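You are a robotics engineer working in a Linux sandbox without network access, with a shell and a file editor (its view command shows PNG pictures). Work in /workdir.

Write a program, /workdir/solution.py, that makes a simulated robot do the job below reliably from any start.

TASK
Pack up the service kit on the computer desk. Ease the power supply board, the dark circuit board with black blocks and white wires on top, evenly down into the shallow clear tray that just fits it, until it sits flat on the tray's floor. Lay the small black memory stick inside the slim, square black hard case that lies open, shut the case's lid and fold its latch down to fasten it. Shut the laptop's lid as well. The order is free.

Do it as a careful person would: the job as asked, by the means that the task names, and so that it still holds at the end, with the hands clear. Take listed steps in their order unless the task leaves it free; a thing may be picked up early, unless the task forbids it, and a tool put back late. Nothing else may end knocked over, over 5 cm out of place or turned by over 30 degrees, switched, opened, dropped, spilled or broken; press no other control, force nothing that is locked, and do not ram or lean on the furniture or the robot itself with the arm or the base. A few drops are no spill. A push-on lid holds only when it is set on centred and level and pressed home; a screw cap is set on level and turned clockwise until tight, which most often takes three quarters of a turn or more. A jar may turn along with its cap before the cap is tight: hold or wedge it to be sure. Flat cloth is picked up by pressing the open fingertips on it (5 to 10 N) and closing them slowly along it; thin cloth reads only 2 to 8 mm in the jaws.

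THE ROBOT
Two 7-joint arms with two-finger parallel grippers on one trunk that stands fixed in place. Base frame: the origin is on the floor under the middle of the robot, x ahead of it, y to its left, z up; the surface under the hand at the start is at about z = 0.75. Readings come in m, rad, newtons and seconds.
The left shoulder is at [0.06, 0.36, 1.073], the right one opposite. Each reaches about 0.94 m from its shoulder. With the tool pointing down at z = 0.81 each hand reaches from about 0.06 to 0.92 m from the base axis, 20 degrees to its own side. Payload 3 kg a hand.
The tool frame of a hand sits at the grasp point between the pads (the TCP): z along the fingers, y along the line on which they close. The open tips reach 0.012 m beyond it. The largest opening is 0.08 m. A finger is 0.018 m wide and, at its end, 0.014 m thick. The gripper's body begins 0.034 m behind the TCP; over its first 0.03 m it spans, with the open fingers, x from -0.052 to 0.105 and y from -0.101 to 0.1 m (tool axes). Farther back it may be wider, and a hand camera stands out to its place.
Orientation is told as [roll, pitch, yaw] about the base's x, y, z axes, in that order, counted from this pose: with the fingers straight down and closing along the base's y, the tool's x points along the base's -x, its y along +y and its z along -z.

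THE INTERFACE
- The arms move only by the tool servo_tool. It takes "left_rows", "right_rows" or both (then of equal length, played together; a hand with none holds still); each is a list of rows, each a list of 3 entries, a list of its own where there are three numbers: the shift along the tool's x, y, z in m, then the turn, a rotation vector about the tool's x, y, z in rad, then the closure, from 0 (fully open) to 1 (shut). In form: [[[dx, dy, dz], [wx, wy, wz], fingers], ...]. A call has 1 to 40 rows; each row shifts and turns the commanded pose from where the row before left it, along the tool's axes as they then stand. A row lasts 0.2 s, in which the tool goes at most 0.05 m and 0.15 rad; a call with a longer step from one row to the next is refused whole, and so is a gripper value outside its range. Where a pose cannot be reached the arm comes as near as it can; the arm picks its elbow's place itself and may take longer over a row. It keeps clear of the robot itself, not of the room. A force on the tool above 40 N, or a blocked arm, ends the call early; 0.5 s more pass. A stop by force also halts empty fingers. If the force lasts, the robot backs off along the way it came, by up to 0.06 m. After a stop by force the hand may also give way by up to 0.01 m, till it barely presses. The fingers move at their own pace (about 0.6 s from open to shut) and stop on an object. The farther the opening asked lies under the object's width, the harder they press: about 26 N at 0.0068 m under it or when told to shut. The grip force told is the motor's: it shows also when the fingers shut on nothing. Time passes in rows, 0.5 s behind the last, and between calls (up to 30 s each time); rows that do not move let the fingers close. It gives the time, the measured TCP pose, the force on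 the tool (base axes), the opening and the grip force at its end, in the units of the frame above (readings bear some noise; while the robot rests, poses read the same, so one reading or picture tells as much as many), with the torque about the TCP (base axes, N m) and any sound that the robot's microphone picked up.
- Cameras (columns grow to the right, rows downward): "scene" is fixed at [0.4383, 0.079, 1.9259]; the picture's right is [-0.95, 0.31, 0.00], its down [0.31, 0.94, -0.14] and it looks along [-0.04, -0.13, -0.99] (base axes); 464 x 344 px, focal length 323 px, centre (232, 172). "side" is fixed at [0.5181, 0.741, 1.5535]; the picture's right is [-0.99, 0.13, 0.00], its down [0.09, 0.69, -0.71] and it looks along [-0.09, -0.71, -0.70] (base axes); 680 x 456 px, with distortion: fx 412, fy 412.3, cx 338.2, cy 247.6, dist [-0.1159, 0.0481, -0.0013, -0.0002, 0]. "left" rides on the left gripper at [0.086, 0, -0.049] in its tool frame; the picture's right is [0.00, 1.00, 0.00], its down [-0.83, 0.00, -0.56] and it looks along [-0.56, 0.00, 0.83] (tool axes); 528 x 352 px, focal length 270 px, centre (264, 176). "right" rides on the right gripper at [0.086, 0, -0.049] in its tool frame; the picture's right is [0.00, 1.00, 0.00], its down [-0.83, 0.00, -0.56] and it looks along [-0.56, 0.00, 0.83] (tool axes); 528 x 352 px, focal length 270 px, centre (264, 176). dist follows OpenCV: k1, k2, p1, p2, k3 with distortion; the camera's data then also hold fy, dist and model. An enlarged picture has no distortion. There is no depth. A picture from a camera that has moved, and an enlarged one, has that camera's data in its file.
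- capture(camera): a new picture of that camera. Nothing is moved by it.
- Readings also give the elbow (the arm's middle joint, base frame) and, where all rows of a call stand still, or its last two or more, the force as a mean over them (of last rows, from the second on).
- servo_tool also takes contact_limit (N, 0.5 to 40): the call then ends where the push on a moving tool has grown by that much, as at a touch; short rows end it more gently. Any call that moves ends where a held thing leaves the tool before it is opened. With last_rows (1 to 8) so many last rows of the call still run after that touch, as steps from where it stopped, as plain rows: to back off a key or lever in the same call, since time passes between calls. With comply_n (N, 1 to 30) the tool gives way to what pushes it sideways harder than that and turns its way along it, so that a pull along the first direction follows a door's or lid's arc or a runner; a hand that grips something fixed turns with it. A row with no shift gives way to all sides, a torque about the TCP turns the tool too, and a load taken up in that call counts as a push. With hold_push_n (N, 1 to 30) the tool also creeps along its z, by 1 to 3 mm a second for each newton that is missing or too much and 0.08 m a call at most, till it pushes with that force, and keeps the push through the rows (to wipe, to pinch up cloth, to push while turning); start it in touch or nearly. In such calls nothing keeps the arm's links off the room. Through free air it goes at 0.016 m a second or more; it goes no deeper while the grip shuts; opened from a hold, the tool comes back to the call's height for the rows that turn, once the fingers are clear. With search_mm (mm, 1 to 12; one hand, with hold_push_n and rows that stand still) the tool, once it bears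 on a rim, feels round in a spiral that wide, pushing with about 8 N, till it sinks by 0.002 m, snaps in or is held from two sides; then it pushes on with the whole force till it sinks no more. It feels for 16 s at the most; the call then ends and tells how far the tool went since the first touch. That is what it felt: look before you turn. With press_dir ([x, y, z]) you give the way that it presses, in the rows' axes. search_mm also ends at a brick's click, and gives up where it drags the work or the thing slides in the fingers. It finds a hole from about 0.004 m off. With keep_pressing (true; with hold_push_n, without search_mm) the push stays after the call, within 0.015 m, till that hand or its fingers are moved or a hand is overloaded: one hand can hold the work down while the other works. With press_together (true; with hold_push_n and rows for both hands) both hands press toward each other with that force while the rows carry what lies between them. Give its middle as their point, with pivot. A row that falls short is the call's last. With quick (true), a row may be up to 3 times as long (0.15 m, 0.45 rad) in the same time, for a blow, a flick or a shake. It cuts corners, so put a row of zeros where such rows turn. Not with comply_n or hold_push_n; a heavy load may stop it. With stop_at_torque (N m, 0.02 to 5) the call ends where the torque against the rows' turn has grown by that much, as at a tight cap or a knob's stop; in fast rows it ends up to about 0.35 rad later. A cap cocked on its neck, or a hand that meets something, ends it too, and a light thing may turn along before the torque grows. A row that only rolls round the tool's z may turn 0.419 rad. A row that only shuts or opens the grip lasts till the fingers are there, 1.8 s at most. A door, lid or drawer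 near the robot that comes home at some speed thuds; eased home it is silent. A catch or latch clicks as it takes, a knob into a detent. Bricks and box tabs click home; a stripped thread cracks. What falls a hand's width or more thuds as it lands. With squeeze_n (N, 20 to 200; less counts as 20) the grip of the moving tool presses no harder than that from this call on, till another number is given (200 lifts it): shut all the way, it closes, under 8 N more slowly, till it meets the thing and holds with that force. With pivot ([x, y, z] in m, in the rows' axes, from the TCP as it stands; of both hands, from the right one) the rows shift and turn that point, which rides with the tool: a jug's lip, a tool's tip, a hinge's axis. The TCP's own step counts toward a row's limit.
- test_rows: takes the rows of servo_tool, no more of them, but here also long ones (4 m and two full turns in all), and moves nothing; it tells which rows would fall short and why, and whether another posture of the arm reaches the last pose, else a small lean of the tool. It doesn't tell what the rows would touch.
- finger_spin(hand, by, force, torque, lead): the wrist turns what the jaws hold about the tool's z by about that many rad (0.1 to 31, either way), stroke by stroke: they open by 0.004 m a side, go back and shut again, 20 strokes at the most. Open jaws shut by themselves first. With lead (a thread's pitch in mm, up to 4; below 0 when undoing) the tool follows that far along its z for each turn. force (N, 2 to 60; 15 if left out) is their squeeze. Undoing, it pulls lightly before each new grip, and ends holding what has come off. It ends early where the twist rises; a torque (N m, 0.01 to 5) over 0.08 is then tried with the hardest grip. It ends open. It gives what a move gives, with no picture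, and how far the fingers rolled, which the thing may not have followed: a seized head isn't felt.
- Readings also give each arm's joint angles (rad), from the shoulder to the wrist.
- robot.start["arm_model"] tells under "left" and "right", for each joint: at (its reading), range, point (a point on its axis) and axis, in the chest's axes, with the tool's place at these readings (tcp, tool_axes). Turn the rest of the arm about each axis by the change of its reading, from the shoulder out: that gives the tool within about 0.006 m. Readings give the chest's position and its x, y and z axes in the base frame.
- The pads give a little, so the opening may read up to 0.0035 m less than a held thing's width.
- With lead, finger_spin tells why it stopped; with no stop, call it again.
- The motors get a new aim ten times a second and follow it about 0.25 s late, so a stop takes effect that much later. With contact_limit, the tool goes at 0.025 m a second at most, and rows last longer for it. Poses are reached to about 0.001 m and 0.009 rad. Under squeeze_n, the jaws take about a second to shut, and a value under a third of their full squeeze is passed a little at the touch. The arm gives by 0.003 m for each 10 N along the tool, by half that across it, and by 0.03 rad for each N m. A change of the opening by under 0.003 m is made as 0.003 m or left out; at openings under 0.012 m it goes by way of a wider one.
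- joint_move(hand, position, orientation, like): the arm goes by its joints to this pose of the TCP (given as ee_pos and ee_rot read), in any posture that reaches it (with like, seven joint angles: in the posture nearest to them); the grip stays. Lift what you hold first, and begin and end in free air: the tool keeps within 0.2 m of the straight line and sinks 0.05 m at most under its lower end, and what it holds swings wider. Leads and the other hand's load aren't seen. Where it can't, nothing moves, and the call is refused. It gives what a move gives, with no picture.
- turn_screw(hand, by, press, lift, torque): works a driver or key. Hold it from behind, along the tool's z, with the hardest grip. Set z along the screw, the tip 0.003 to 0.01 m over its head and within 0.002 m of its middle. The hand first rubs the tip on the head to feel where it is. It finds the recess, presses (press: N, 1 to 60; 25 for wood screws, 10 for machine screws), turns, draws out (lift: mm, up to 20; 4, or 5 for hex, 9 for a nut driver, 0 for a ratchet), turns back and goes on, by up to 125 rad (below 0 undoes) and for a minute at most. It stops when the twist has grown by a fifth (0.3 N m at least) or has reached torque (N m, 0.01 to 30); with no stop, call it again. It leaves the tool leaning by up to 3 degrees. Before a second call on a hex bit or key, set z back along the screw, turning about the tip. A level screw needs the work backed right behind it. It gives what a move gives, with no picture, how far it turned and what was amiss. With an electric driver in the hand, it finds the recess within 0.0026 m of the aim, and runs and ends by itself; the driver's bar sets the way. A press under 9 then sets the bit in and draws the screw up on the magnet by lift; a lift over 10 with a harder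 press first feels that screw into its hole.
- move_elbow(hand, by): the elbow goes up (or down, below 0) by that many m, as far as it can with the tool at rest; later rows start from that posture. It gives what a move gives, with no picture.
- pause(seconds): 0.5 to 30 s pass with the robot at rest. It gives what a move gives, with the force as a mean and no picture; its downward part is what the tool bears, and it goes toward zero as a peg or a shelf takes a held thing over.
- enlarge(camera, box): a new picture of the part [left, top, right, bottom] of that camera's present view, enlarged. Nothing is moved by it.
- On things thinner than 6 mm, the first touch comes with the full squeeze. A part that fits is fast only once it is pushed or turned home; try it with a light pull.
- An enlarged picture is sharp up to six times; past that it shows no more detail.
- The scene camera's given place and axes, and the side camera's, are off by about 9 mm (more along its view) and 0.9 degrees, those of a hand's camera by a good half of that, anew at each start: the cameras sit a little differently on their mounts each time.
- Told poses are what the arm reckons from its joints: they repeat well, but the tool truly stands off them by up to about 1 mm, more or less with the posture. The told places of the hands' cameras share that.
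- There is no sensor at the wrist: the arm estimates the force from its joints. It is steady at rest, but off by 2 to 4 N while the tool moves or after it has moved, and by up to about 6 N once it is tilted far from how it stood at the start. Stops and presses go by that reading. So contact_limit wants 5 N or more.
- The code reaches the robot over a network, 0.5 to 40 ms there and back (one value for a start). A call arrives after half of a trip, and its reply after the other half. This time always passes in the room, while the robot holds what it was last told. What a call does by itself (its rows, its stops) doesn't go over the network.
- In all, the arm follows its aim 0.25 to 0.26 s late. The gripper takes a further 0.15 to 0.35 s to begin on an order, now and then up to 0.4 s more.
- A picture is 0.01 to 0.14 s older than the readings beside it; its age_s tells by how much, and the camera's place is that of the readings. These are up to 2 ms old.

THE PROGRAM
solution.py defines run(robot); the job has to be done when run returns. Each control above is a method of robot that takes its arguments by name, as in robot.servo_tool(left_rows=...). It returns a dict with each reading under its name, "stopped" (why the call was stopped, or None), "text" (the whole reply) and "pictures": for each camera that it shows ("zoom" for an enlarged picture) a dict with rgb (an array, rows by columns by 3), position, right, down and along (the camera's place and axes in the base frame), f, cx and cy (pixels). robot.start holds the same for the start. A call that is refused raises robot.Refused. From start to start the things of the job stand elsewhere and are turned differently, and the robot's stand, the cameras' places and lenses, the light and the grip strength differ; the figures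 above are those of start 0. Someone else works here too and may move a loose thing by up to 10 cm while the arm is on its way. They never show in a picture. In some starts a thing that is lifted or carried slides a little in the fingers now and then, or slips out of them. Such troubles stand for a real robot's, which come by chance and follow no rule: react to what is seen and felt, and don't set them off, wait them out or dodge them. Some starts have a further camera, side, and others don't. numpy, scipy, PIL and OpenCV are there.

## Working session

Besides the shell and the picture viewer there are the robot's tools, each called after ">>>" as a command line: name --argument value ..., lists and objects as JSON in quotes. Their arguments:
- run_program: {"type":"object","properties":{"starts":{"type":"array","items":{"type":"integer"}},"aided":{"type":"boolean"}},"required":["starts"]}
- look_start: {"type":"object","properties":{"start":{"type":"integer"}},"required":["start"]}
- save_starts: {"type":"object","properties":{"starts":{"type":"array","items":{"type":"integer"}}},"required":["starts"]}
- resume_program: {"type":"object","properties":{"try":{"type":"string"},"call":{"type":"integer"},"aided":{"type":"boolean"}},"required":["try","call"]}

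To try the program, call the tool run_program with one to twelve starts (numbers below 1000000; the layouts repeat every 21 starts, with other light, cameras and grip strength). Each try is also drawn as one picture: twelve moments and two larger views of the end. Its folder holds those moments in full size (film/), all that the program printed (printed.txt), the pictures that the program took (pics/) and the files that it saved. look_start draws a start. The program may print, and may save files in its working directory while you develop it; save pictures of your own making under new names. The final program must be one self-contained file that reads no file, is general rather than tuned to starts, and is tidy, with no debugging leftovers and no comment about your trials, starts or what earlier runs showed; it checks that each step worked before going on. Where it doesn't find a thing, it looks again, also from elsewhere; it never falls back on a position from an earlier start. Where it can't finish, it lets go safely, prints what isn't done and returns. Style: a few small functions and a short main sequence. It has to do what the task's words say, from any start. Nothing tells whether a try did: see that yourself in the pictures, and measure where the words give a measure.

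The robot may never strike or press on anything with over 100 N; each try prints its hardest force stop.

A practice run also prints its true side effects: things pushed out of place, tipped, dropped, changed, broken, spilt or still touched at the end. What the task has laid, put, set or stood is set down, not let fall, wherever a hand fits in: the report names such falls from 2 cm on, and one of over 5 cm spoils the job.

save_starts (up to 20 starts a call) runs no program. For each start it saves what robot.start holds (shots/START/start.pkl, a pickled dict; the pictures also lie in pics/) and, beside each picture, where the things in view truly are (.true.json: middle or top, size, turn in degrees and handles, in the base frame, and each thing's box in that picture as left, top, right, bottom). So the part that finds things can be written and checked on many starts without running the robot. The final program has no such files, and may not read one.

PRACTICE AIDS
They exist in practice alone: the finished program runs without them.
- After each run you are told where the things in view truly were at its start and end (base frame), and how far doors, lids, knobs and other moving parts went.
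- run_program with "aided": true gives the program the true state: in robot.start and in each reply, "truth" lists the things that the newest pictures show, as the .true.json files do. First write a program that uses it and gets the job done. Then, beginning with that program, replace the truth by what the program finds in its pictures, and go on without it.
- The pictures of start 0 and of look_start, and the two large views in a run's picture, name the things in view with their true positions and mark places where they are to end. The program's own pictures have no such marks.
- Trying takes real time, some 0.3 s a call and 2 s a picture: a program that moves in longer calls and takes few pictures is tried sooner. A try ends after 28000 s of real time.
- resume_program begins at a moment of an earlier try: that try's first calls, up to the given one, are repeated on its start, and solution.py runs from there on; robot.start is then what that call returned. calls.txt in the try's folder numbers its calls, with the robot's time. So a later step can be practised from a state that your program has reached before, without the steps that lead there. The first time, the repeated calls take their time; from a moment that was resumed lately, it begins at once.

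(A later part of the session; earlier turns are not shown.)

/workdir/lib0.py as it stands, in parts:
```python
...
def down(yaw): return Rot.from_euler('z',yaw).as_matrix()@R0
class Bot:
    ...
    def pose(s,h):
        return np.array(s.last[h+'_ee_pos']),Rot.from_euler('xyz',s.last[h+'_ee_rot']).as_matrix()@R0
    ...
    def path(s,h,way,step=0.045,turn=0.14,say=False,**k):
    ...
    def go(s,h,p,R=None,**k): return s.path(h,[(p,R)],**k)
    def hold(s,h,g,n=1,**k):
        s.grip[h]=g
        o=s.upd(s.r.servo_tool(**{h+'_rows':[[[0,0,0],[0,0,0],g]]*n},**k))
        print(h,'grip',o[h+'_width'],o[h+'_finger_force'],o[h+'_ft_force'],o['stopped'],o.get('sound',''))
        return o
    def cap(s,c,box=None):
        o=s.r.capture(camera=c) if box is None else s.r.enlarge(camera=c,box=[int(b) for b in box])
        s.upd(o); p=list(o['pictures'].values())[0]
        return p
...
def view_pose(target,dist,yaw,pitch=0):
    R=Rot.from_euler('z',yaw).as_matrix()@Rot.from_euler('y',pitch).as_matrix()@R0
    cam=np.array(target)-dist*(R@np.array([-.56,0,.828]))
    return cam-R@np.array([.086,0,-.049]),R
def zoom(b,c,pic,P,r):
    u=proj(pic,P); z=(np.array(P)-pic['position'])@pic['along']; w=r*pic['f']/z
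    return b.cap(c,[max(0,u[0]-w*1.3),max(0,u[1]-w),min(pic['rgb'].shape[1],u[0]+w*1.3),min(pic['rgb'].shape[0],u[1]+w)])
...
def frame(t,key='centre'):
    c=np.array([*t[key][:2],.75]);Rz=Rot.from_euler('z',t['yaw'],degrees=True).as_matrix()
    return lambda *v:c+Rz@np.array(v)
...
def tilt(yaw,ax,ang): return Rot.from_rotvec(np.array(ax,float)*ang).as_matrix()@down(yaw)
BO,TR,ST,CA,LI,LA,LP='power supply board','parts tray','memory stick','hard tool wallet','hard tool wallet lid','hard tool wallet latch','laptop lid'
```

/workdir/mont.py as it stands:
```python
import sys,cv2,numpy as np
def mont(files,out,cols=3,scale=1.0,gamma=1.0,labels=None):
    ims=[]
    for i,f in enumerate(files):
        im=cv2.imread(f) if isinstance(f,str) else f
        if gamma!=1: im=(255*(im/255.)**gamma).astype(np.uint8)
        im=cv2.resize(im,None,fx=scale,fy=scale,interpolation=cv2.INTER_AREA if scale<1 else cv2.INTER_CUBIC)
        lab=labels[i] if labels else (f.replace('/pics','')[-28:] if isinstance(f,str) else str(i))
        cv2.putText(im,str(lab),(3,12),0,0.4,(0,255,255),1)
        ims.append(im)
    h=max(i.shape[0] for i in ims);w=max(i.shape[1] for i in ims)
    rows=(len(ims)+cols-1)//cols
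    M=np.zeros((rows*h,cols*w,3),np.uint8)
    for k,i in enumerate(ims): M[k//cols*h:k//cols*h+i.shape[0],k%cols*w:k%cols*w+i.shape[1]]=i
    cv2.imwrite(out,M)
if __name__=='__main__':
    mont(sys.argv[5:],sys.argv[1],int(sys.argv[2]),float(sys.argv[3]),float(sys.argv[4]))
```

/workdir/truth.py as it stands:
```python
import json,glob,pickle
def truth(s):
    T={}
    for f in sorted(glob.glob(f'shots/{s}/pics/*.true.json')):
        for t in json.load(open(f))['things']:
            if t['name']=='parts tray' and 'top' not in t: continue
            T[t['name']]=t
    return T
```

View /workdir/v/a.png

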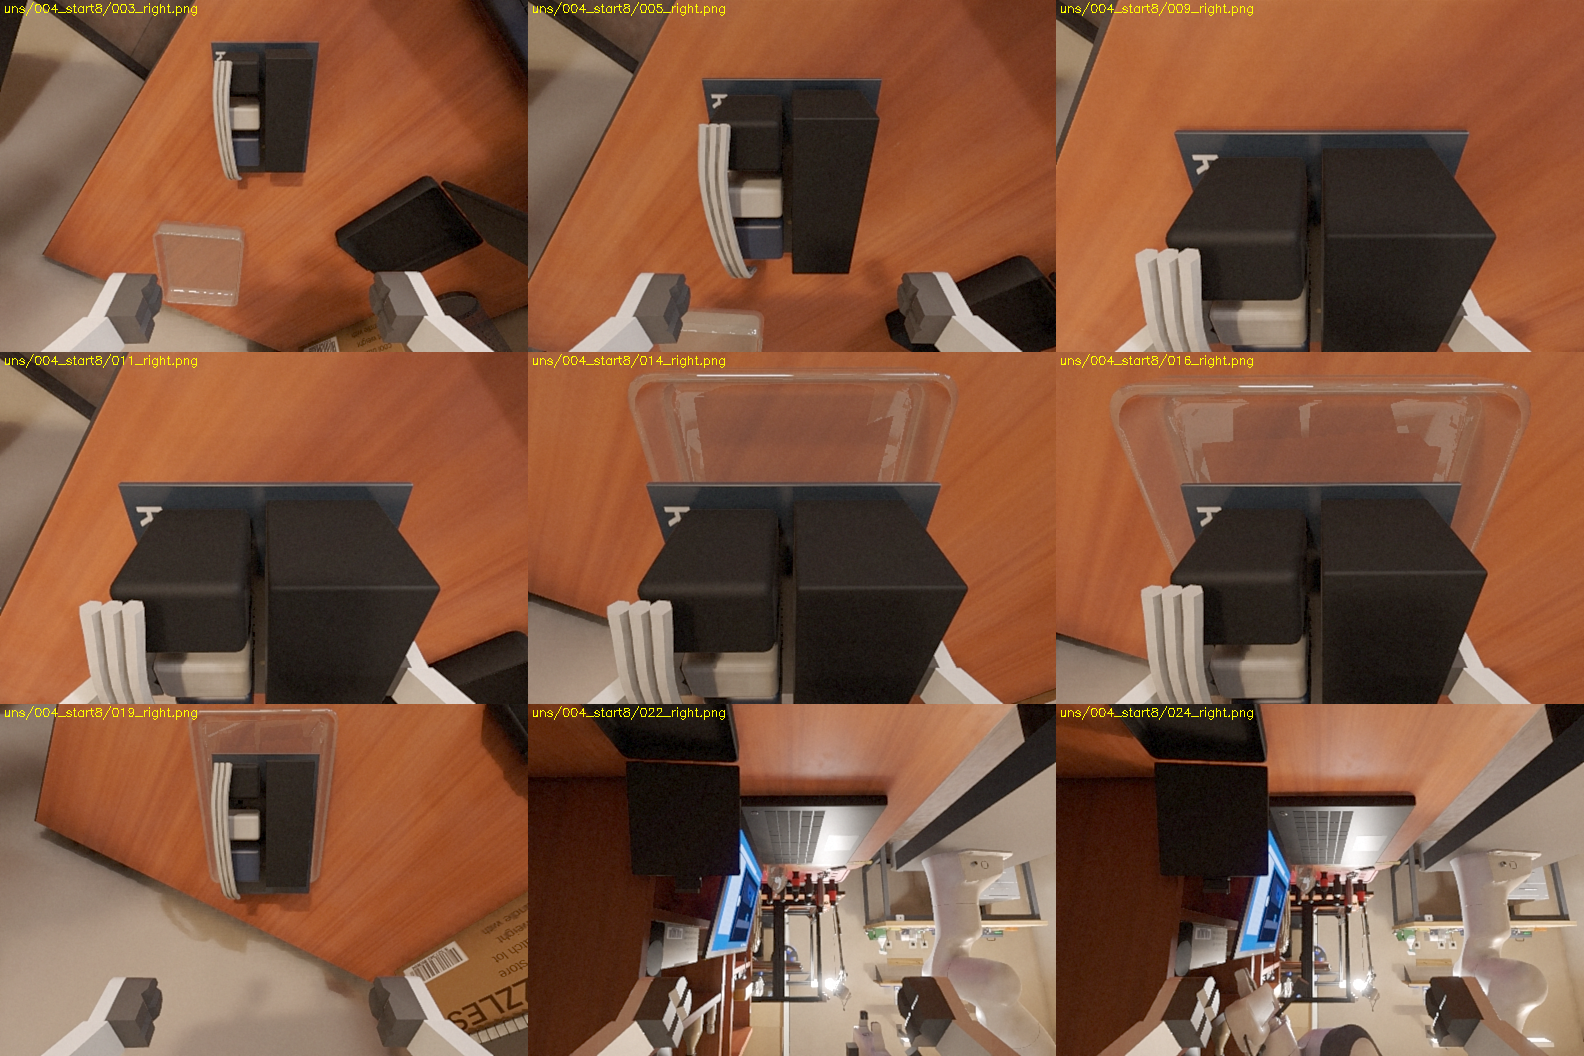

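```bash
cd /workdir; cat > e3.py <<'E'
def run(robot):
    b=Bot(robot);h='right';b.cap('scene')
    C=frame(b.T[CA]);y=np.radians(b.T[CA]['yaw']);R=down(y)
    b.go('left',[.42,.0,.95],Rot.from_euler('z',-.9).as_matrix()@tilt(0,[0,1,0],-.4))
    def lid(a,r,n,x=-.04):
        a=np.radians(a);return C(x,.068-r*np.cos(a)+n*np.sin(a),.023+r*np.sin(a)+n*np.cos(a))
    def st(z=False):
        p=b.cap('left');T=b.T
        print('      case',T[CA]['centre'],T[CA]['yaw'],T[CA]['tilt'],'lid',T[LI]['now'],'latch',T[LA]['now'])
        if z: zoom(b,'left',p,C(0,-.07,.02),.04)
    b.grip[h]=1
    b.go(h,lid(110,.125,.032)+[0,0,.07],R);st()
    b.go(h,lid(110,.125,.032),R,contact_limit=6);st()
    for a in(100,90,80,65,50,35,20,10,3):
        b.go(h,lid(a,.12-(110-a)*.0001,.021),R,step=.012);st()
    b.go(h,lid(0,.11,.012),R,contact_limit=6);st()
    b.path(h,[(lid(0,.11,.05),R),(C(0,-.092,.07),R)]);st(1)
    for z in(.04,.035,.03,.025,.02,.017):
        b.go(h,C(0,-.092,z),R,step=.004);st(1)
    for yy in(-.088,-.085,-.082,-.079,-.076):
        b.go(h,C(0,yy,.017),R,step=.002);st(1)
    b.path(h,[(C(0,-.1,.02),R),(C(0,-.1,.12),R)]);st(1);b.cap(h)
E
cat lib0.py e3.py > solution.py
```

```text
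(no output)
```

>>> resume_program --try "004_start8" --call 53 --aided true

```text
start 8: the program ran to its end; ended at 78 s after 66 calls; force stops 0; side effects: none; picture: runs/005_start8/film.png
truly, at the start (base frame, m): power supply board middle [0.402, -0.19, 0.774], turned -49.0 degrees; parts tray top [0.476, -0.411, 0.754], turned 124.0 degrees; memory stick middle [0.38, 0.414, 0.754], turned -58.0 degrees; hard tool wallet middle [0.64, -0.194, 0.761], turned -4.0 degrees; hard tool wallet lid middle [0.646, -0.101, 0.834], turned to 110.0 degrees (shut 0.0, open 110.0); hard tool wallet latch middle [0.648, -0.073, 0.905], turned to 80.0 degrees (shut 0.0, open 80.0); laptop lid middle [0.62, 0.15, 0.887], turned to 101.0 degrees (shut 0.0, open 125.0); oil bottle middle [0.74, 0.25, 1.176], turned -90.0 degrees; small glue bottle middle [0.72, 0.322, 1.156], turned -90.0 degrees; sheet of notes middle [0.705, 0.181, 1.334], its own corners [[0.641, 0.286, 1.3], [0.641, 0.076, 1.3], [0.782, 0.076, 1.341], [0.782, 0.286, 1.341]], 92% lying open; black cable pouch middle [0.798, 0.093, 1.178], turned -90.0 degrees; washer tin middle [0.74, 0.29, 0.976], turned -90.0 degrees; cream box middle [0.78, 0.11, 0.981], turned -90.0 degrees; black box file middle [0.815, -0.015, 1.216], turned -90.0 degrees; laptop middle [0.494, 0.15, 0.761], turned -90.0 degrees; small speaker middle [0.81, -0.014, 1.021], turned -90.0 degrees
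truly, at the end (base frame, m): power supply board middle [0.486, -0.424, 0.789], turned -57.0 degrees; parts tray top [0.476, -0.411, 0.754], turned 124.0 degrees; memory stick middle [0.38, 0.414, 0.754], turned -58.0 degrees; hard tool wallet middle [0.642, -0.181, 0.761], turned -3.0 degrees; hard tool wallet lid middle [0.642, -0.179, 0.776], turned to -0.0 degrees (shut 0.0, open 110.0); hard tool wallet latch middle [0.638, -0.25, 0.768], turned to -0.0 degrees (shut 0.0, open 80.0); laptop lid middle [0.484, 0.15, 0.775], turned to -0.0 degrees (shut 0.0, open 125.0); clear parts tray middle [0.476, -0.411, 0.762], turned 124.0 degrees; pen pot middle [0.85, -0.24, 0.799], turned -90.0 degrees; notebook middle [0.84, -0.415, 0.866], turned -10.0 degrees; laptop middle [0.494, 0.15, 0.761], turned -90.0 degrees; nozzles carton middle [0.85, -0.42, 0.805], turned -95.0 degrees; small speaker middle [0.81, -0.014, 1.021], turned -90.0 degrees; cream box middle [0.78, 0.11, 0.981], turned -90.0 degrees; small white cap middle [0.405, 0.338, 0.757], turned -90.0 degrees; yellow ruler middle [0.395, 0.378, 0.751], turned -80.0 degrees
truly, parts that move: hard tool wallet lid turns from 0 (shut) to 110 (open) degrees: 110 at the start, -0 to 110 on the way, -0 at the end; hard tool wallet latch turns from 0 (shut) to 80 (open) degrees: 80 at the start, -0 to 80 on the way, -0 at the end; laptop lid turns from 0 (shut) to 125 (open) degrees: 101 at the start, -0 to 101 on the way, -0 at the end; laptop power button slides from 0 (shut) to 2 (open) mm: -0 at the start, -0 to 0.2 on the way, 0.2 at the end
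94, 0.761] -4.0 0 lid -0.0 latch 79.9
STOP stopped in row 1 (right hand): the force on the tool changed by as much as was asked; the commanded pose now lies on the row's line, as far along as the tool got
right t 63.7 at [ 0.5964 -0.2325  0.7923] err [-0.0008  0.0006  0.0073] F [-2.0, 0.5, -0.1] w 0.0 16.3 
      case [0.641, -0.194, 0.761] -4.0 0 lid -0.0 latch 79.9
right t 64.9 at [ 0.6341 -0.2851  0.82  ] err [ 0.0005  0.0007 -0.    ] F [-0.7, 1.4, -0.1] w 0.0 15.7 
      case [0.641, -0.194, 0.761] -4.0 0 lid -0.0 latch 79.9
right t 67.0 at [ 0.6334 -0.2858  0.7914] err [-0.0002 -0.      0.0014] F [-1.6, 0.5, 3.2] w 0.0 15.5 
      case [0.641, -0.194, 0.761] -4.0 0 lid -0.0 latch 78.2
right t 68.0 at [ 0.6337 -0.2861  0.7839] err [ 0.0001 -0.0003 -0.0011] F [-0.9, 0.9, 1.1] w 0.0 15.3 
      case [0.641, -0.194, 0.761] -4.0 0 lid -0.0 latch 42.0
right t 68.7 at [ 0.6336 -0.2862  0.7803] err [ 0.     -0.0004  0.0003] F [-0.2, 0.4, 1.8] w 0.0 15.8 
      case [0.641, -0.194, 0.761] -4.0 0 lid -0.0 latch 33.6
right t 69.7 at [ 0.6333 -0.2855  0.7742] err [-0.0003  0.0003 -0.0008] F [0.4, 0.7, 1.7] w 0.0 16.5 
      case [0.641, -0.194, 0.761] -4.0 0 lid -0.0 latch 21.1
right t 70.7 at [ 0.634  -0.2861  0.7705] err [ 0.0004 -0.0003  0.0005] F [-0.6, 0.2, 1.4] w 0.0 15.6 
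      case [0.641, -0.194, 0.761] -4.0 0 lid -0.0 latch 19.9
right t 71.4 at [ 0.6337 -0.2851  0.7669] err [ 0.0001  0.0007 -0.0001] F [-0.7, 1.9, 1.8] w 0.0 15.0 
      case [0.641, -0.194, 0.761] -4.0 0 lid -0.0 latch 0.1
right t 72.4 at [ 0.6337 -0.2825  0.7675] err [-0.0002 -0.0007  0.0005] F [0.3, -0.3, 2.3] w 0.0 15.2 
      case [0.641, -0.193, 0.761] -4.0 0 lid -0.0 latch -0.0
right t 73.3 at [ 0.634  -0.2793  0.7663] err [-0.0001 -0.0005 -0.0007] F [-1.3, -0.2, 1.4] w 0.0 15.6 
      case [0.641, -0.189, 0.761] -4.0 0 lid -0.0 latch 0.0
right t 74.3 at [ 0.6344 -0.2745  0.7662] err [ 0.0001  0.0013 -0.0008] F [-0.1, -1.4, 0.9] w 0.0 15.5 
      case [0.642, -0.184, 0.761] -4.0 0 lid -0.0 latch -0.0
right t 75.0 at [ 0.6346 -0.2728  0.7673] err [0.0001 0.     0.0003] F [0.2, -1.7, 1.9] w 0.0 16.0 
      case [0.642, -0.183, 0.761] -4.0 0 lid -0.0 latch -0.0
right t 76.0 at [ 0.6349 -0.2704  0.7678] err [ 0.0002 -0.0006  0.0008] F [-0.7, -2.6, 0.7] w 0.0 15.9 
      case [0.642, -0.181, 0.761] -3.0 0 lid -0.0 latch -0.0
right t 77.5 at [ 0.6325 -0.2931  0.8698] err [-0.0005  0.0007 -0.0002] F [-0.6, 0.4, 0.1] w 0.0 15.2 
      case [0.642, -0.181, 0.761] -3.0 0 lid -0.0 latch -0.0
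```

```bash
cd /workdir; grep  "case" runs/005_start8/printed.txt | head -11 | cut -c1-200; python3 mont.py v/a.png 3 1 0.5 $(ls runs/005_start8/pics/*zoom.png | sed -n '1p;3p;5p;7p;13p') $(ls runs/005_start8/pics/*right.png | tail -1)
```

```text
      case [0.64, -0.194, 0.761] -4.0 0 lid 110.0 latch 80.0
      case [0.64, -0.194, 0.761] -4.0 0 lid 110.0 latch 80.0
      case [0.64, -0.194, 0.761] -4.0 0 lid 96.4 latch 80.0
      case [0.64, -0.194, 0.761] -4.0 0 lid 88.1 latch 80.0
      case [0.64, -0.194, 0.761] -4.0 0 lid -0.0 latch 79.9
      case [0.64, -0.194, 0.761] -4.0 0 lid -0.0 latch 79.9
      case [0.64, -0.194, 0.761] -4.0 0 lid -0.0 latch 79.9
      case [0.64, -0.194, 0.761] -4.0 0 lid -0.0 latch 79.9
      case [0.64, -0.194, 0.761] -4.0 0 lid -0.0 latch 79.9
      case [0.64, -0.194, 0.761] -4.0 0 lid -0.0 latch 79.9
      case [0.64, -0.194, 0.761] -4.0 0 lid -0.0 latch 79.9
```

View /workdir/v/a.png

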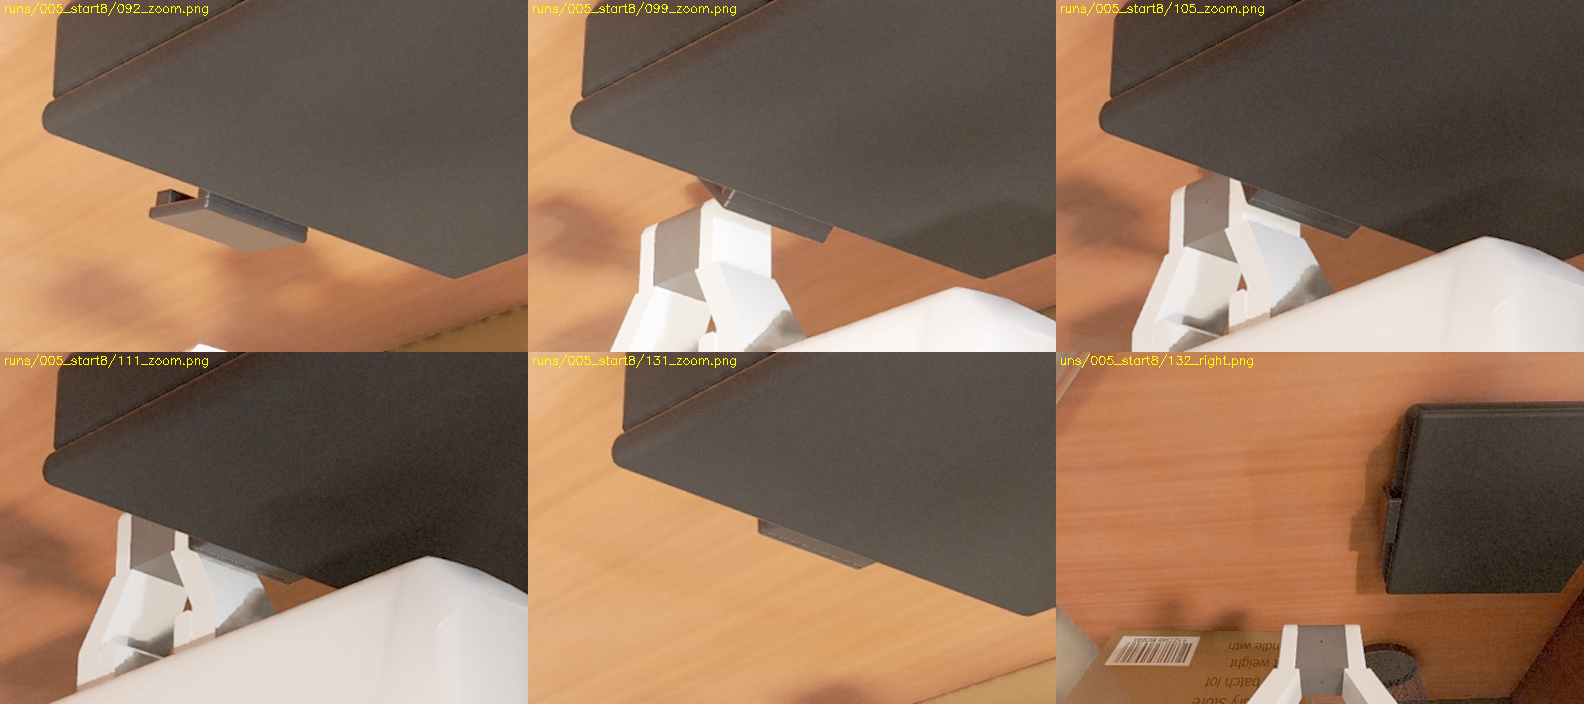

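```bash
cd /workdir; cat > e4.py <<'E'
def run(robot):
    b=Bot(robot);h='right';pv=np.array(b.T[LP]['pivot'])
    for x,z,R in((.6,.92,down(0)),(.8,.92,down(0))):
        b.go(h,[x,-.5,1.0],R);b.go(h,[x,-.53,z],R)
        o=b.go(h,[x,-.68,z],R,contact_limit=6,step=.004);print(o['right_joint angles'],o['right_elbow'],o['right_torque'])
        b.go(h,[x,-.53,z+.05],R)
    b.grip[h]=1;R=Rot.from_euler('z',-np.pi/2).as_matrix()@tilt(0,[0,1,0],-1.0)
    b.go(h,[.7,-.45,1.05],R);b.go(h,[.7,-.6,1.05],R);b.cap(h)
    o=b.go(h,[.7,-.76,1.05],R,contact_limit=6,step=.004);b.cap(h)
    b.go(h,[.7,-.45,1.05],R);b.go(h,[.55,-.4,1.1],down(0))
    h='left'
    for yaw,pitch,t in((0,.5,(-.15,.22)),(0,0,(-.15,.22)),(1.57,-.5,(-.17,.36)),(.8,-.3,(-.12,.3)),(0,-.4,(-.1,.32))):
        b.go(h,*view_pose([pv[0]+t[0],pv[1]+t[1],.78],.4,yaw,pitch));p=b.cap(h)
        zoom(b,h,p,[pv[0]+t[0],pv[1]+t[1],.78],.15)
    for n,t in b.T.items():
        if 'size' in t and 'centre' in t: print(n,(np.array(t['centre'])-[*pv[:2],.75]).round(3),t['size'],t.get('yaw'))
    o=robot.test_rows(left_rows=[[[0,-.3,0],[0,0,0],0]]*4);print(o)
    o=robot.test_rows(left_rows=[[[0,0,0],[0,0,1],0]]*6);print(o['text'])
E
cat lib0.py e4.py > solution.py
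```

```text
(no output)
```

>>> run_program --starts '[5]' --aided true

```text
start 5: the program ran to its end; ended at 38 s after 32 calls; force stops 0; side effects: none; picture: runs/006_start5/film.png
truly, at the start (base frame, m): power supply board middle [0.622, -0.578, 0.774], turned 173.0 degrees; parts tray top [0.83, -0.284, 0.754], turned 145.0 degrees; memory stick middle [0.519, 0.103, 0.754], turned 157.0 degrees; hard tool wallet middle [0.597, -0.364, 0.761], turned 129.0 degrees; hard tool wallet lid middle [0.523, -0.422, 0.834], turned to 110.0 degrees (shut 0.0, open 110.0); hard tool wallet latch middle [0.502, -0.439, 0.905], turned to 80.0 degrees (shut 0.0, open 80.0); laptop lid middle [0.82, 0.05, 0.887], turned to 101.0 degrees (shut 0.0, open 125.0); laptop middle [0.694, 0.05, 0.761], turned -90.0 degrees; sheet of notes middle [0.905, 0.081, 1.334], its own corners [[0.841, 0.186, 1.3], [0.841, -0.024, 1.3], [0.982, -0.024, 1.341], [0.982, 0.186, 1.341]], 92% lying open; cream box middle [0.98, 0.01, 0.981], turned -90.0 degrees; washer tin middle [0.94, 0.19, 0.976], turned -90.0 degrees
truly, at the end (base frame, m): power supply board middle [0.622, -0.578, 0.774], turned 173.0 degrees; parts tray top [0.83, -0.284, 0.754], turned 145.0 degrees; memory stick middle [0.519, 0.103, 0.754], turned 157.0 degrees; hard tool wallet middle [0.597, -0.364, 0.761], turned 129.0 degrees; hard tool wallet lid middle [0.523, -0.422, 0.834], turned to 110.0 degrees (shut 0.0, open 110.0); hard tool wallet latch middle [0.502, -0.439, 0.905], turned to 80.0 degrees (shut 0.0, open 80.0); laptop lid middle [0.82, 0.05, 0.887], turned to 101.0 degrees (shut 0.0, open 125.0); red screwdriver middle [0.565, 0.52, 0.747], turned -90.0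 degrees; grey screwdriver middle [0.613, 0.476, 0.732], turned -30.0 degrees; long red screwdriver middle [0.612, 0.52, 0.734], turned -60.0 degrees; short black lead middle [0.608, 0.415, 0.749], turned -90.0 degrees; yellow ruler middle [0.595, 0.278, 0.751], turned -80.0 degrees; black socket driver middle [0.659, 0.432, 0.744], turned -90.0 degrees; small white cap middle [0.605, 0.238, 0.757], turned -90.0 degrees; black hex driver middle [0.66, 0.52, 0.754], turned 150.0 degrees; short red screwdriver middle [0.707, 0.388, 0.739], turned 120.0 degrees
truly, parts that move: hard tool wallet lid turns from 0 (shut) to 110 (open) degrees: 110 at the start, 110 to 110 on the way, 110 at the end; hard tool wallet latch turns from 0 (shut) to 80 (open) degrees: 80 at the start, 80 to 80 on the way, 80 at the end; laptop lid turns from 0 (shut) to 125 (open) degrees: 101 at the start, 101 to 101 on the way, 101 at the end
 [0.144, 0.104], 'yaw': 145.0}, {'name': 'memory stick', 'centre': [0.519, 0.103, 0.754], 'size': [0.018, 0.062, 0.009], 'yaw': 157.0, 'tilt': 0, 'foot_top_z': [0.75, 0.759]}, {'name': 'hard tool wallet', 'centre': [0.597, -0.364, 0.761], 'size': [0.13, 0.136, 0.022], 'yaw': 129.0, 'tilt': 0, 'foot_top_z': [0.75, 0.772]}, {'name': 'hard tool wallet lid', 'centre': [0.523, -0.422, 0.834], 'handles': [[0.481, -0.405, 0.896]], 'moves': 'turns', 'axis': [0.62, -0.78, 0.0], 'pivot': [0.543, -0.406, 0.773], 'now': 110.0, 'shut_open': [0.0, 110.0]}, {'name': 'hard tool wallet latch', 'centre': [0.502, -0.439, 0.905], 'handles': [[0.5, -0.441, 0.913]], 'moves': 'turns', 'axis': [0.62, -0.78, 0.0], 'pivot': [0.505, -0.437, 0.898], 'now': 80.0, 'shut_open': [0.0, 80.0]}, {'name': 'laptop lid', 'centre': [0.82, 0.05, 0.887], 'handles': [[0.841, 0.05, 0.995]], 'moves':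 'turns', 'axis': [0.0, 1.0, 0.0], 'pivot': [0.799, 0.05, 0.775], 'now': 101.0, 'shut_open': [0.0, 125.0]}, {'name': 'red screwdriver', 'centre': [0.565, 0.52, 0.747], 'size': [0.028, 0.028, 0.21], 'yaw': -90.0, 'tilt': 0, 'foot_top_z': [0.642, 0.852]}, {'name': 'grey screwdriver', 'centre': [0.613, 0.476, 0.732], 'size': [0.023, 0.027, 0.24], 'yaw': -30.0, 'tilt': 0, 'foot_top_z': [0.612, 0.852]}, {'name': 'long red screwdriver', 'centre': [0.612, 0.52, 0.734], 'size': [0.028, 0.028, 0.285], 'yaw': -60.0, 'tilt': 0, 'foot_top_z': [0.592, 0.877]}, {'name': 'short black lead', 'centre': [0.608, 0.415, 0.749], 'size': [0.076, 0.051, 0.014], 'yaw': -90.0, 'tilt': 0, 'foot_top_z': [0.742, 0.756]}, {'name': 'yellow ruler', 'centre': [0.595, 0.278, 0.751], 'size': [0.028, 0.22, 0.002], 'yaw': -80.0, 'tilt': 0, 'foot_top_z': [0.75, 0.752]}, {'name': 'black socket driver', 'centre': [0.659, 0.432, 0.744], 'size': [0.028, 0.028, 0.155], 'yaw': -90.0, 'tilt': 0, 'foot_top_z': [0.667, 0.822]}, {'name': 'small white cap', 'centre': [0.605, 0.238, 0.757], 'size': [0.01, 0.01, 0.014], 'yaw': -90.0, 'tilt': 0, 'foot_top_z': [0.75, 0.764]}, {'name': 'black hex driver', 'centre': [0.66, 0.52, 0.754], 'size': [0.028, 0.028, 0.175], 'yaw': 150.0, 'tilt': 0, 'foot_top_z': [0.667, 0.842]}, {'name': 'short red screwdriver', 'centre': [0.707, 0.388, 0.739], 'size': [0.028, 0.028, 0.145], 'yaw': 120.0, 'tilt': 0, 'foot_top_z': [0.667, 0.812]}], 'pictures': {}}
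left hand would fall short: row 5, 6 (row 5: joint 7 at its end (1 is at the shoulder); short by 0.001 m and 0.454 rad; another posture of the arm reaches the last pose)
```

```bash
cd /workdir; cut -c1-330 runs/006_start5/printed.txt | grep -v "^left t"| sed 's/STOP.*/STOP/'; python3 mont.py v/a.png 3 1 0.7 $(ls runs/006_start5/pics/*left.png | sed -n '2,5p') $(ls runs/006_start5/pics/*zoom.png | head -1) $(ls runs/006_start5/pics/*right.png | tail -1)
```

```text
right t 1.4 at [ 0.5997 -0.4997  1.0008] err [-0.0003  0.0003  0.0008] F [0.0, -0.8, -0.1] w 0.0799 0.1 
right t 2.5 at [ 0.6009 -0.5308  0.9188] err [ 0.0009 -0.0008 -0.0012] F [0.1, -1.0, -1.2] w 0.0799 0.0 
STOP
right t 5.5 at [ 0.6005 -0.569   0.9192] err [ 0.0005  0.111  -0.0008] F [0.8, -1.1, -1.6] w 0.0799 0.0 
[-0.267, 0.293, -0.105, 2.103, 0.044, 0.745, -0.398] [0.222, -0.413, 1.3521] [0.1, 0.18, 0.08]
right t 6.4 at [ 0.5996 -0.5308  0.9691] err [-0.0004 -0.0008 -0.0009] F [0.1, -1.8, -2.8] w 0.0799 0.0 
right t 7.9 at [ 0.8006 -0.4992  1.0011] err [0.0006 0.0008 0.0011] F [-2.4, -1.5, -2.4] w 0.0799 0.0 
right t 8.9 at [ 0.7999 -0.5301  0.9219] err [-0.0001 -0.0001  0.0019] F [-0.5, -1.1, -1.7] w 0.0799 0.1 
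STOP
right t 11.9 at [ 0.8    -0.5694  0.9197] err [ 0.      0.1106 -0.0003] F [-0.6, 1.6, -1.8] w 0.0799 0.0 
[-0.244, 0.88, -0.052, 1.121, 0.045, 1.136, -0.295] [0.346, -0.436, 1.2108] [-0.3, 0.06, 0.01]
right t 12.8 at [ 0.8004 -0.5308  0.9701] err [ 0.0004 -0.0008  0.0001] F [-1.1, -2.3, -2.1] w 0.0799 0.1 
right t 16.1 at [ 0.6995 -0.4496  1.0509] err [-0.0005  0.0004  0.0009] F [-0.2, 0.4, -3.0] w 0.0 25.7 
right t 17.5 at [ 0.7008 -0.5995  1.0497] err [ 0.0008  0.0005 -0.0003] F [-1.1, 1.7, -3.8] w 0.0 25.4 
STOP
right t 21.3 at [ 0.6998 -0.6546  1.0497] err [-0.0002  0.1054 -0.0003] F [-1.5, 3.1, -4.8] w 0.0 25.3 
right t 22.9 at [ 0.7004 -0.4503  1.0498] err [ 0.0004 -0.0003 -0.0002] F [1.7, 1.2, -2.5] w 0.0 25.3 
right t 26.0 at [ 0.5502 -0.3995  1.0999] err [ 0.0002  0.0005 -0.0001] F [-0.4, -2.3, -0.8] w 0.0 25.1 
power supply board [-0.177 -0.628  0.024] [0.13, 0.09, 0.048] 173.0
memory stick [-0.28   0.053  0.004] [0.018, 0.062, 0.009] 157.0
hard tool wallet [-0.202 -0.414  0.011] [0.13, 0.136, 0.022] 129.0
laptop [-0.105  0.     0.011] [0.335, 0.252, 0.022] -90.0
cream box [ 0.181 -0.04   0.231] [0.16, 0.12, 0.07] -90.0
washer tin [0.141 0.14  0.226] [0.062, 0.062, 0.06] -90.0
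clear parts tray [ 0.031 -0.334  0.012] [0.15, 0.11, 0.024] 145.0
notebook [ 0.241 -0.565  0.116] [0.155, 0.21, 0.013] -10.0
nozzles carton [ 0.251 -0.57   0.055] [0.2, 0.15, 0.11] -95.0
pen pot [ 0.251 -0.39   0.049] [0.08, 0.08, 0.098] -90.0
small speaker [ 0.211 -0.164  0.271] [0.06, 0.2, 0.15] -90.0
white mains lead hank [0.037 0.32  0.144] [0.107, 0.028, 0.235] -90.0
black mains lead hank [0.074 0.32  0.144] [0.107, 0.028, 0.235] -90.0
antistatic bag [-0.037  0.248  0.047] [0.087, 0.062, 0.094] -90.0
small white cap [-0.194  0.188  0.007] [0.01, 0.01, 0.014] -90.0
short red screwdriver [-0.092  0.338 -0.011] [0.028, 0.028, 0.145] 120.0
yellow ruler [-0.204  0.228  0.001] [0.028, 0.22, 0.002] -80.0
black socket driver [-0.14   0.382 -0.006] [0.028, 0.028, 0.155] -90.0
black nut driver [-0.046  0.382  0.004] [0.023, 0.027, 0.175] 60.0
flux dropper [-0.022  0.365  0.034] [0.018, 0.018, 0.085] -90.0
short black lead [-0.191  0.365 -0.001] [0.076, 0.051, 0.014] -90.0
grey screwdriver [-0.186  0.426 -0.018] [0.023, 0.027, 0.24] -30.0
red screwdriver [-0.234  0.47  -0.003] [0.028, 0.028, 0.21] -90.0
long red screwdriver [-0.187  0.47  -0.016] [0.028, 0.028, 0.285] -60.0
black hex driver [-0.139  0.47   0.004] [0.028, 0.028, 0.175] 150.0
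{'stopped': None, 'text': 'left hand would fall short: row 3, 4 (row 3: the arm is stretched; short by 0.157 m and 0.0 rad; no clear posture reaches the last pose from here)', 'left hand would fall short': 'row 3, 4 (row 3: the arm is stretched; short by 0.157 m and 0.0 rad; no clear posture reaches the last pose from here)', 't
left hand would fall short: row 5, 6 (row 5: joint 7 at its end (1 is at the shoulder); short by 0.001 m and 0.454 rad; another posture of the arm reaches the last pose)
```

View /workdir/v/a.png

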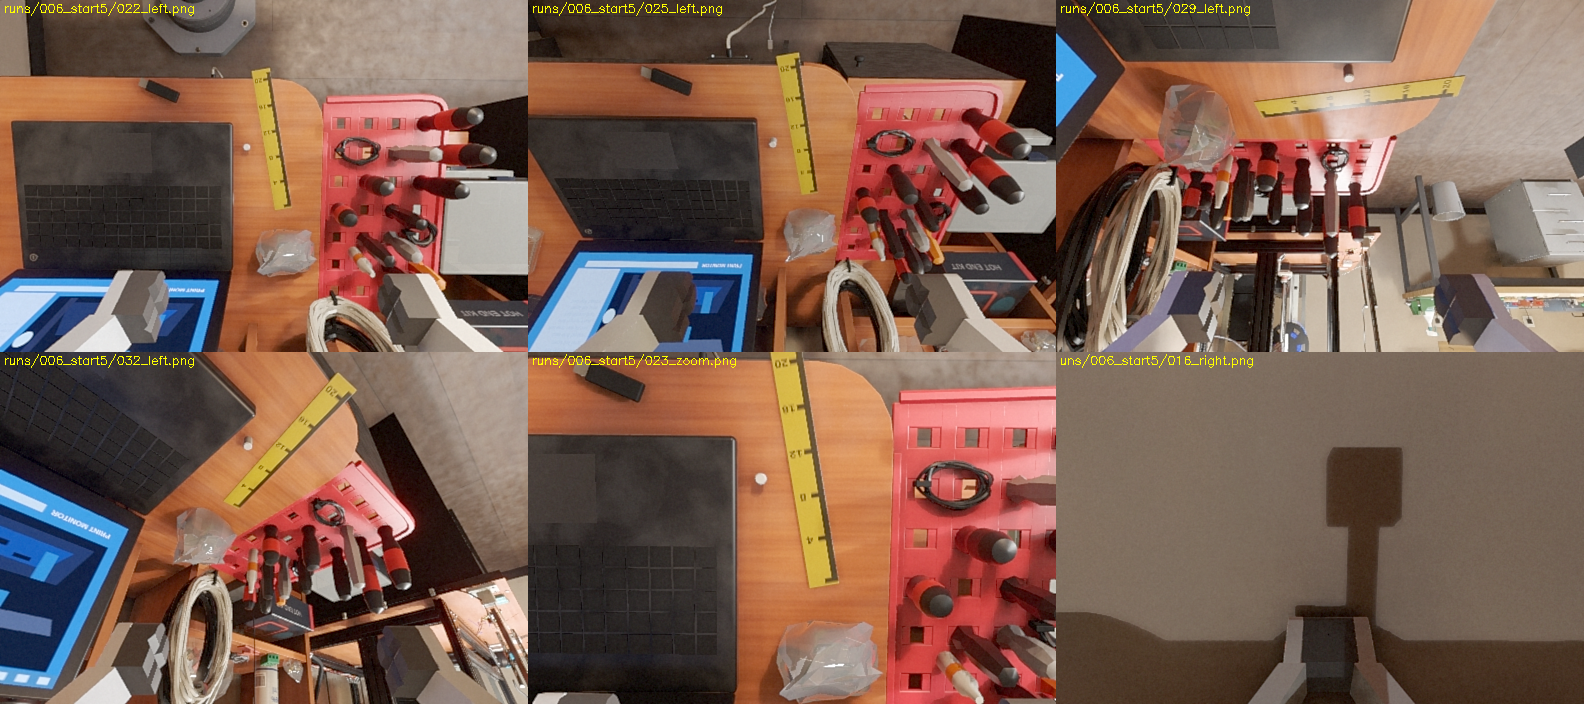

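```bash
cd /workdir
cat > e5.py <<'E'
def run(robot):
    b=Bot(robot);pv=np.array(b.T[LP]['pivot']);O=np.array([*pv[:2],.75]);log=[]
    import builtins;pr=builtins.print
    globals()['print']=lambda *a:pr(*a) if a[0]=='STOP' else None
    def shot(h,tag,zs=()):
        b.hold(h,b.grip[h]);p=b.cap(h);log.append((h,tag,dict(b.T)))
        for n,r in zs:
            t=b.T[n];c=np.array(t.get('centre') or t['top'])
            if n==CA: c=(c+b.T[LI]['centre'])/2
            try: zoom(b,h,p,c,r);log.append((h,n,dict(b.T)))
            except robot.Refused as x: pr(x)
    h='left';b.grip={'left':1,'right':1}
    b.go(h,[.38,.15,1.17],down(0));shot(h,'first')
    def lid(a,r,n):
        a=np.radians(a);return pv+r*np.array([-np.cos(a),0,np.sin(a)])+n*np.array([np.sin(a),0,np.cos(a)])
    R=tilt(0,[0,1,0],-.45)
    b.go(h,lid(101,.228,.005)+[.03,0,.04],R)
    b.path(h,[(lid(101,.228,.005)+[.03,0,-.008],R)]+[(lid(a,.222-(101-a)*.0003,.02),R) for a in range(100,-1,-10)],step=.018)
    b.go(h,lid(0,.192,.25),R)
    for yaw,pitch in((-2.8,.4),(-1.57,.3),(0,.2),(1.2,.3)):
        y0=b.__dict__.get('y',0);p,R=view_pose(O+[-.15,.1,0],.42,yaw,pitch)
        b.path(h,[((p+b.pose(h)[0])/2,down((y0+yaw)/2)),(p,R)]);b.y=yaw;shot(h,'survey',[(ST,.06)])
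    b.go(h,[.35,.3,1.1],down(0));h='right';b.y=0
    for yaw,pitch in((-1.5,.15),(0,.3),(1.57,.45),(2.9,.4)):
        p,R=view_pose(O+[-.08,-.44,0],.5,yaw,pitch)
        b.go(h,p,R);shot(h,'survey',[(BO,.1),(TR,.11),(CA,.15)])
    pickle.dump(log,open('log.pkl','wb'))
E
cat lib0.py e5.py > solution.py; df -h . | tail -1
```

```text
/dev/vda        252G  1.5G   80G   2% /
```

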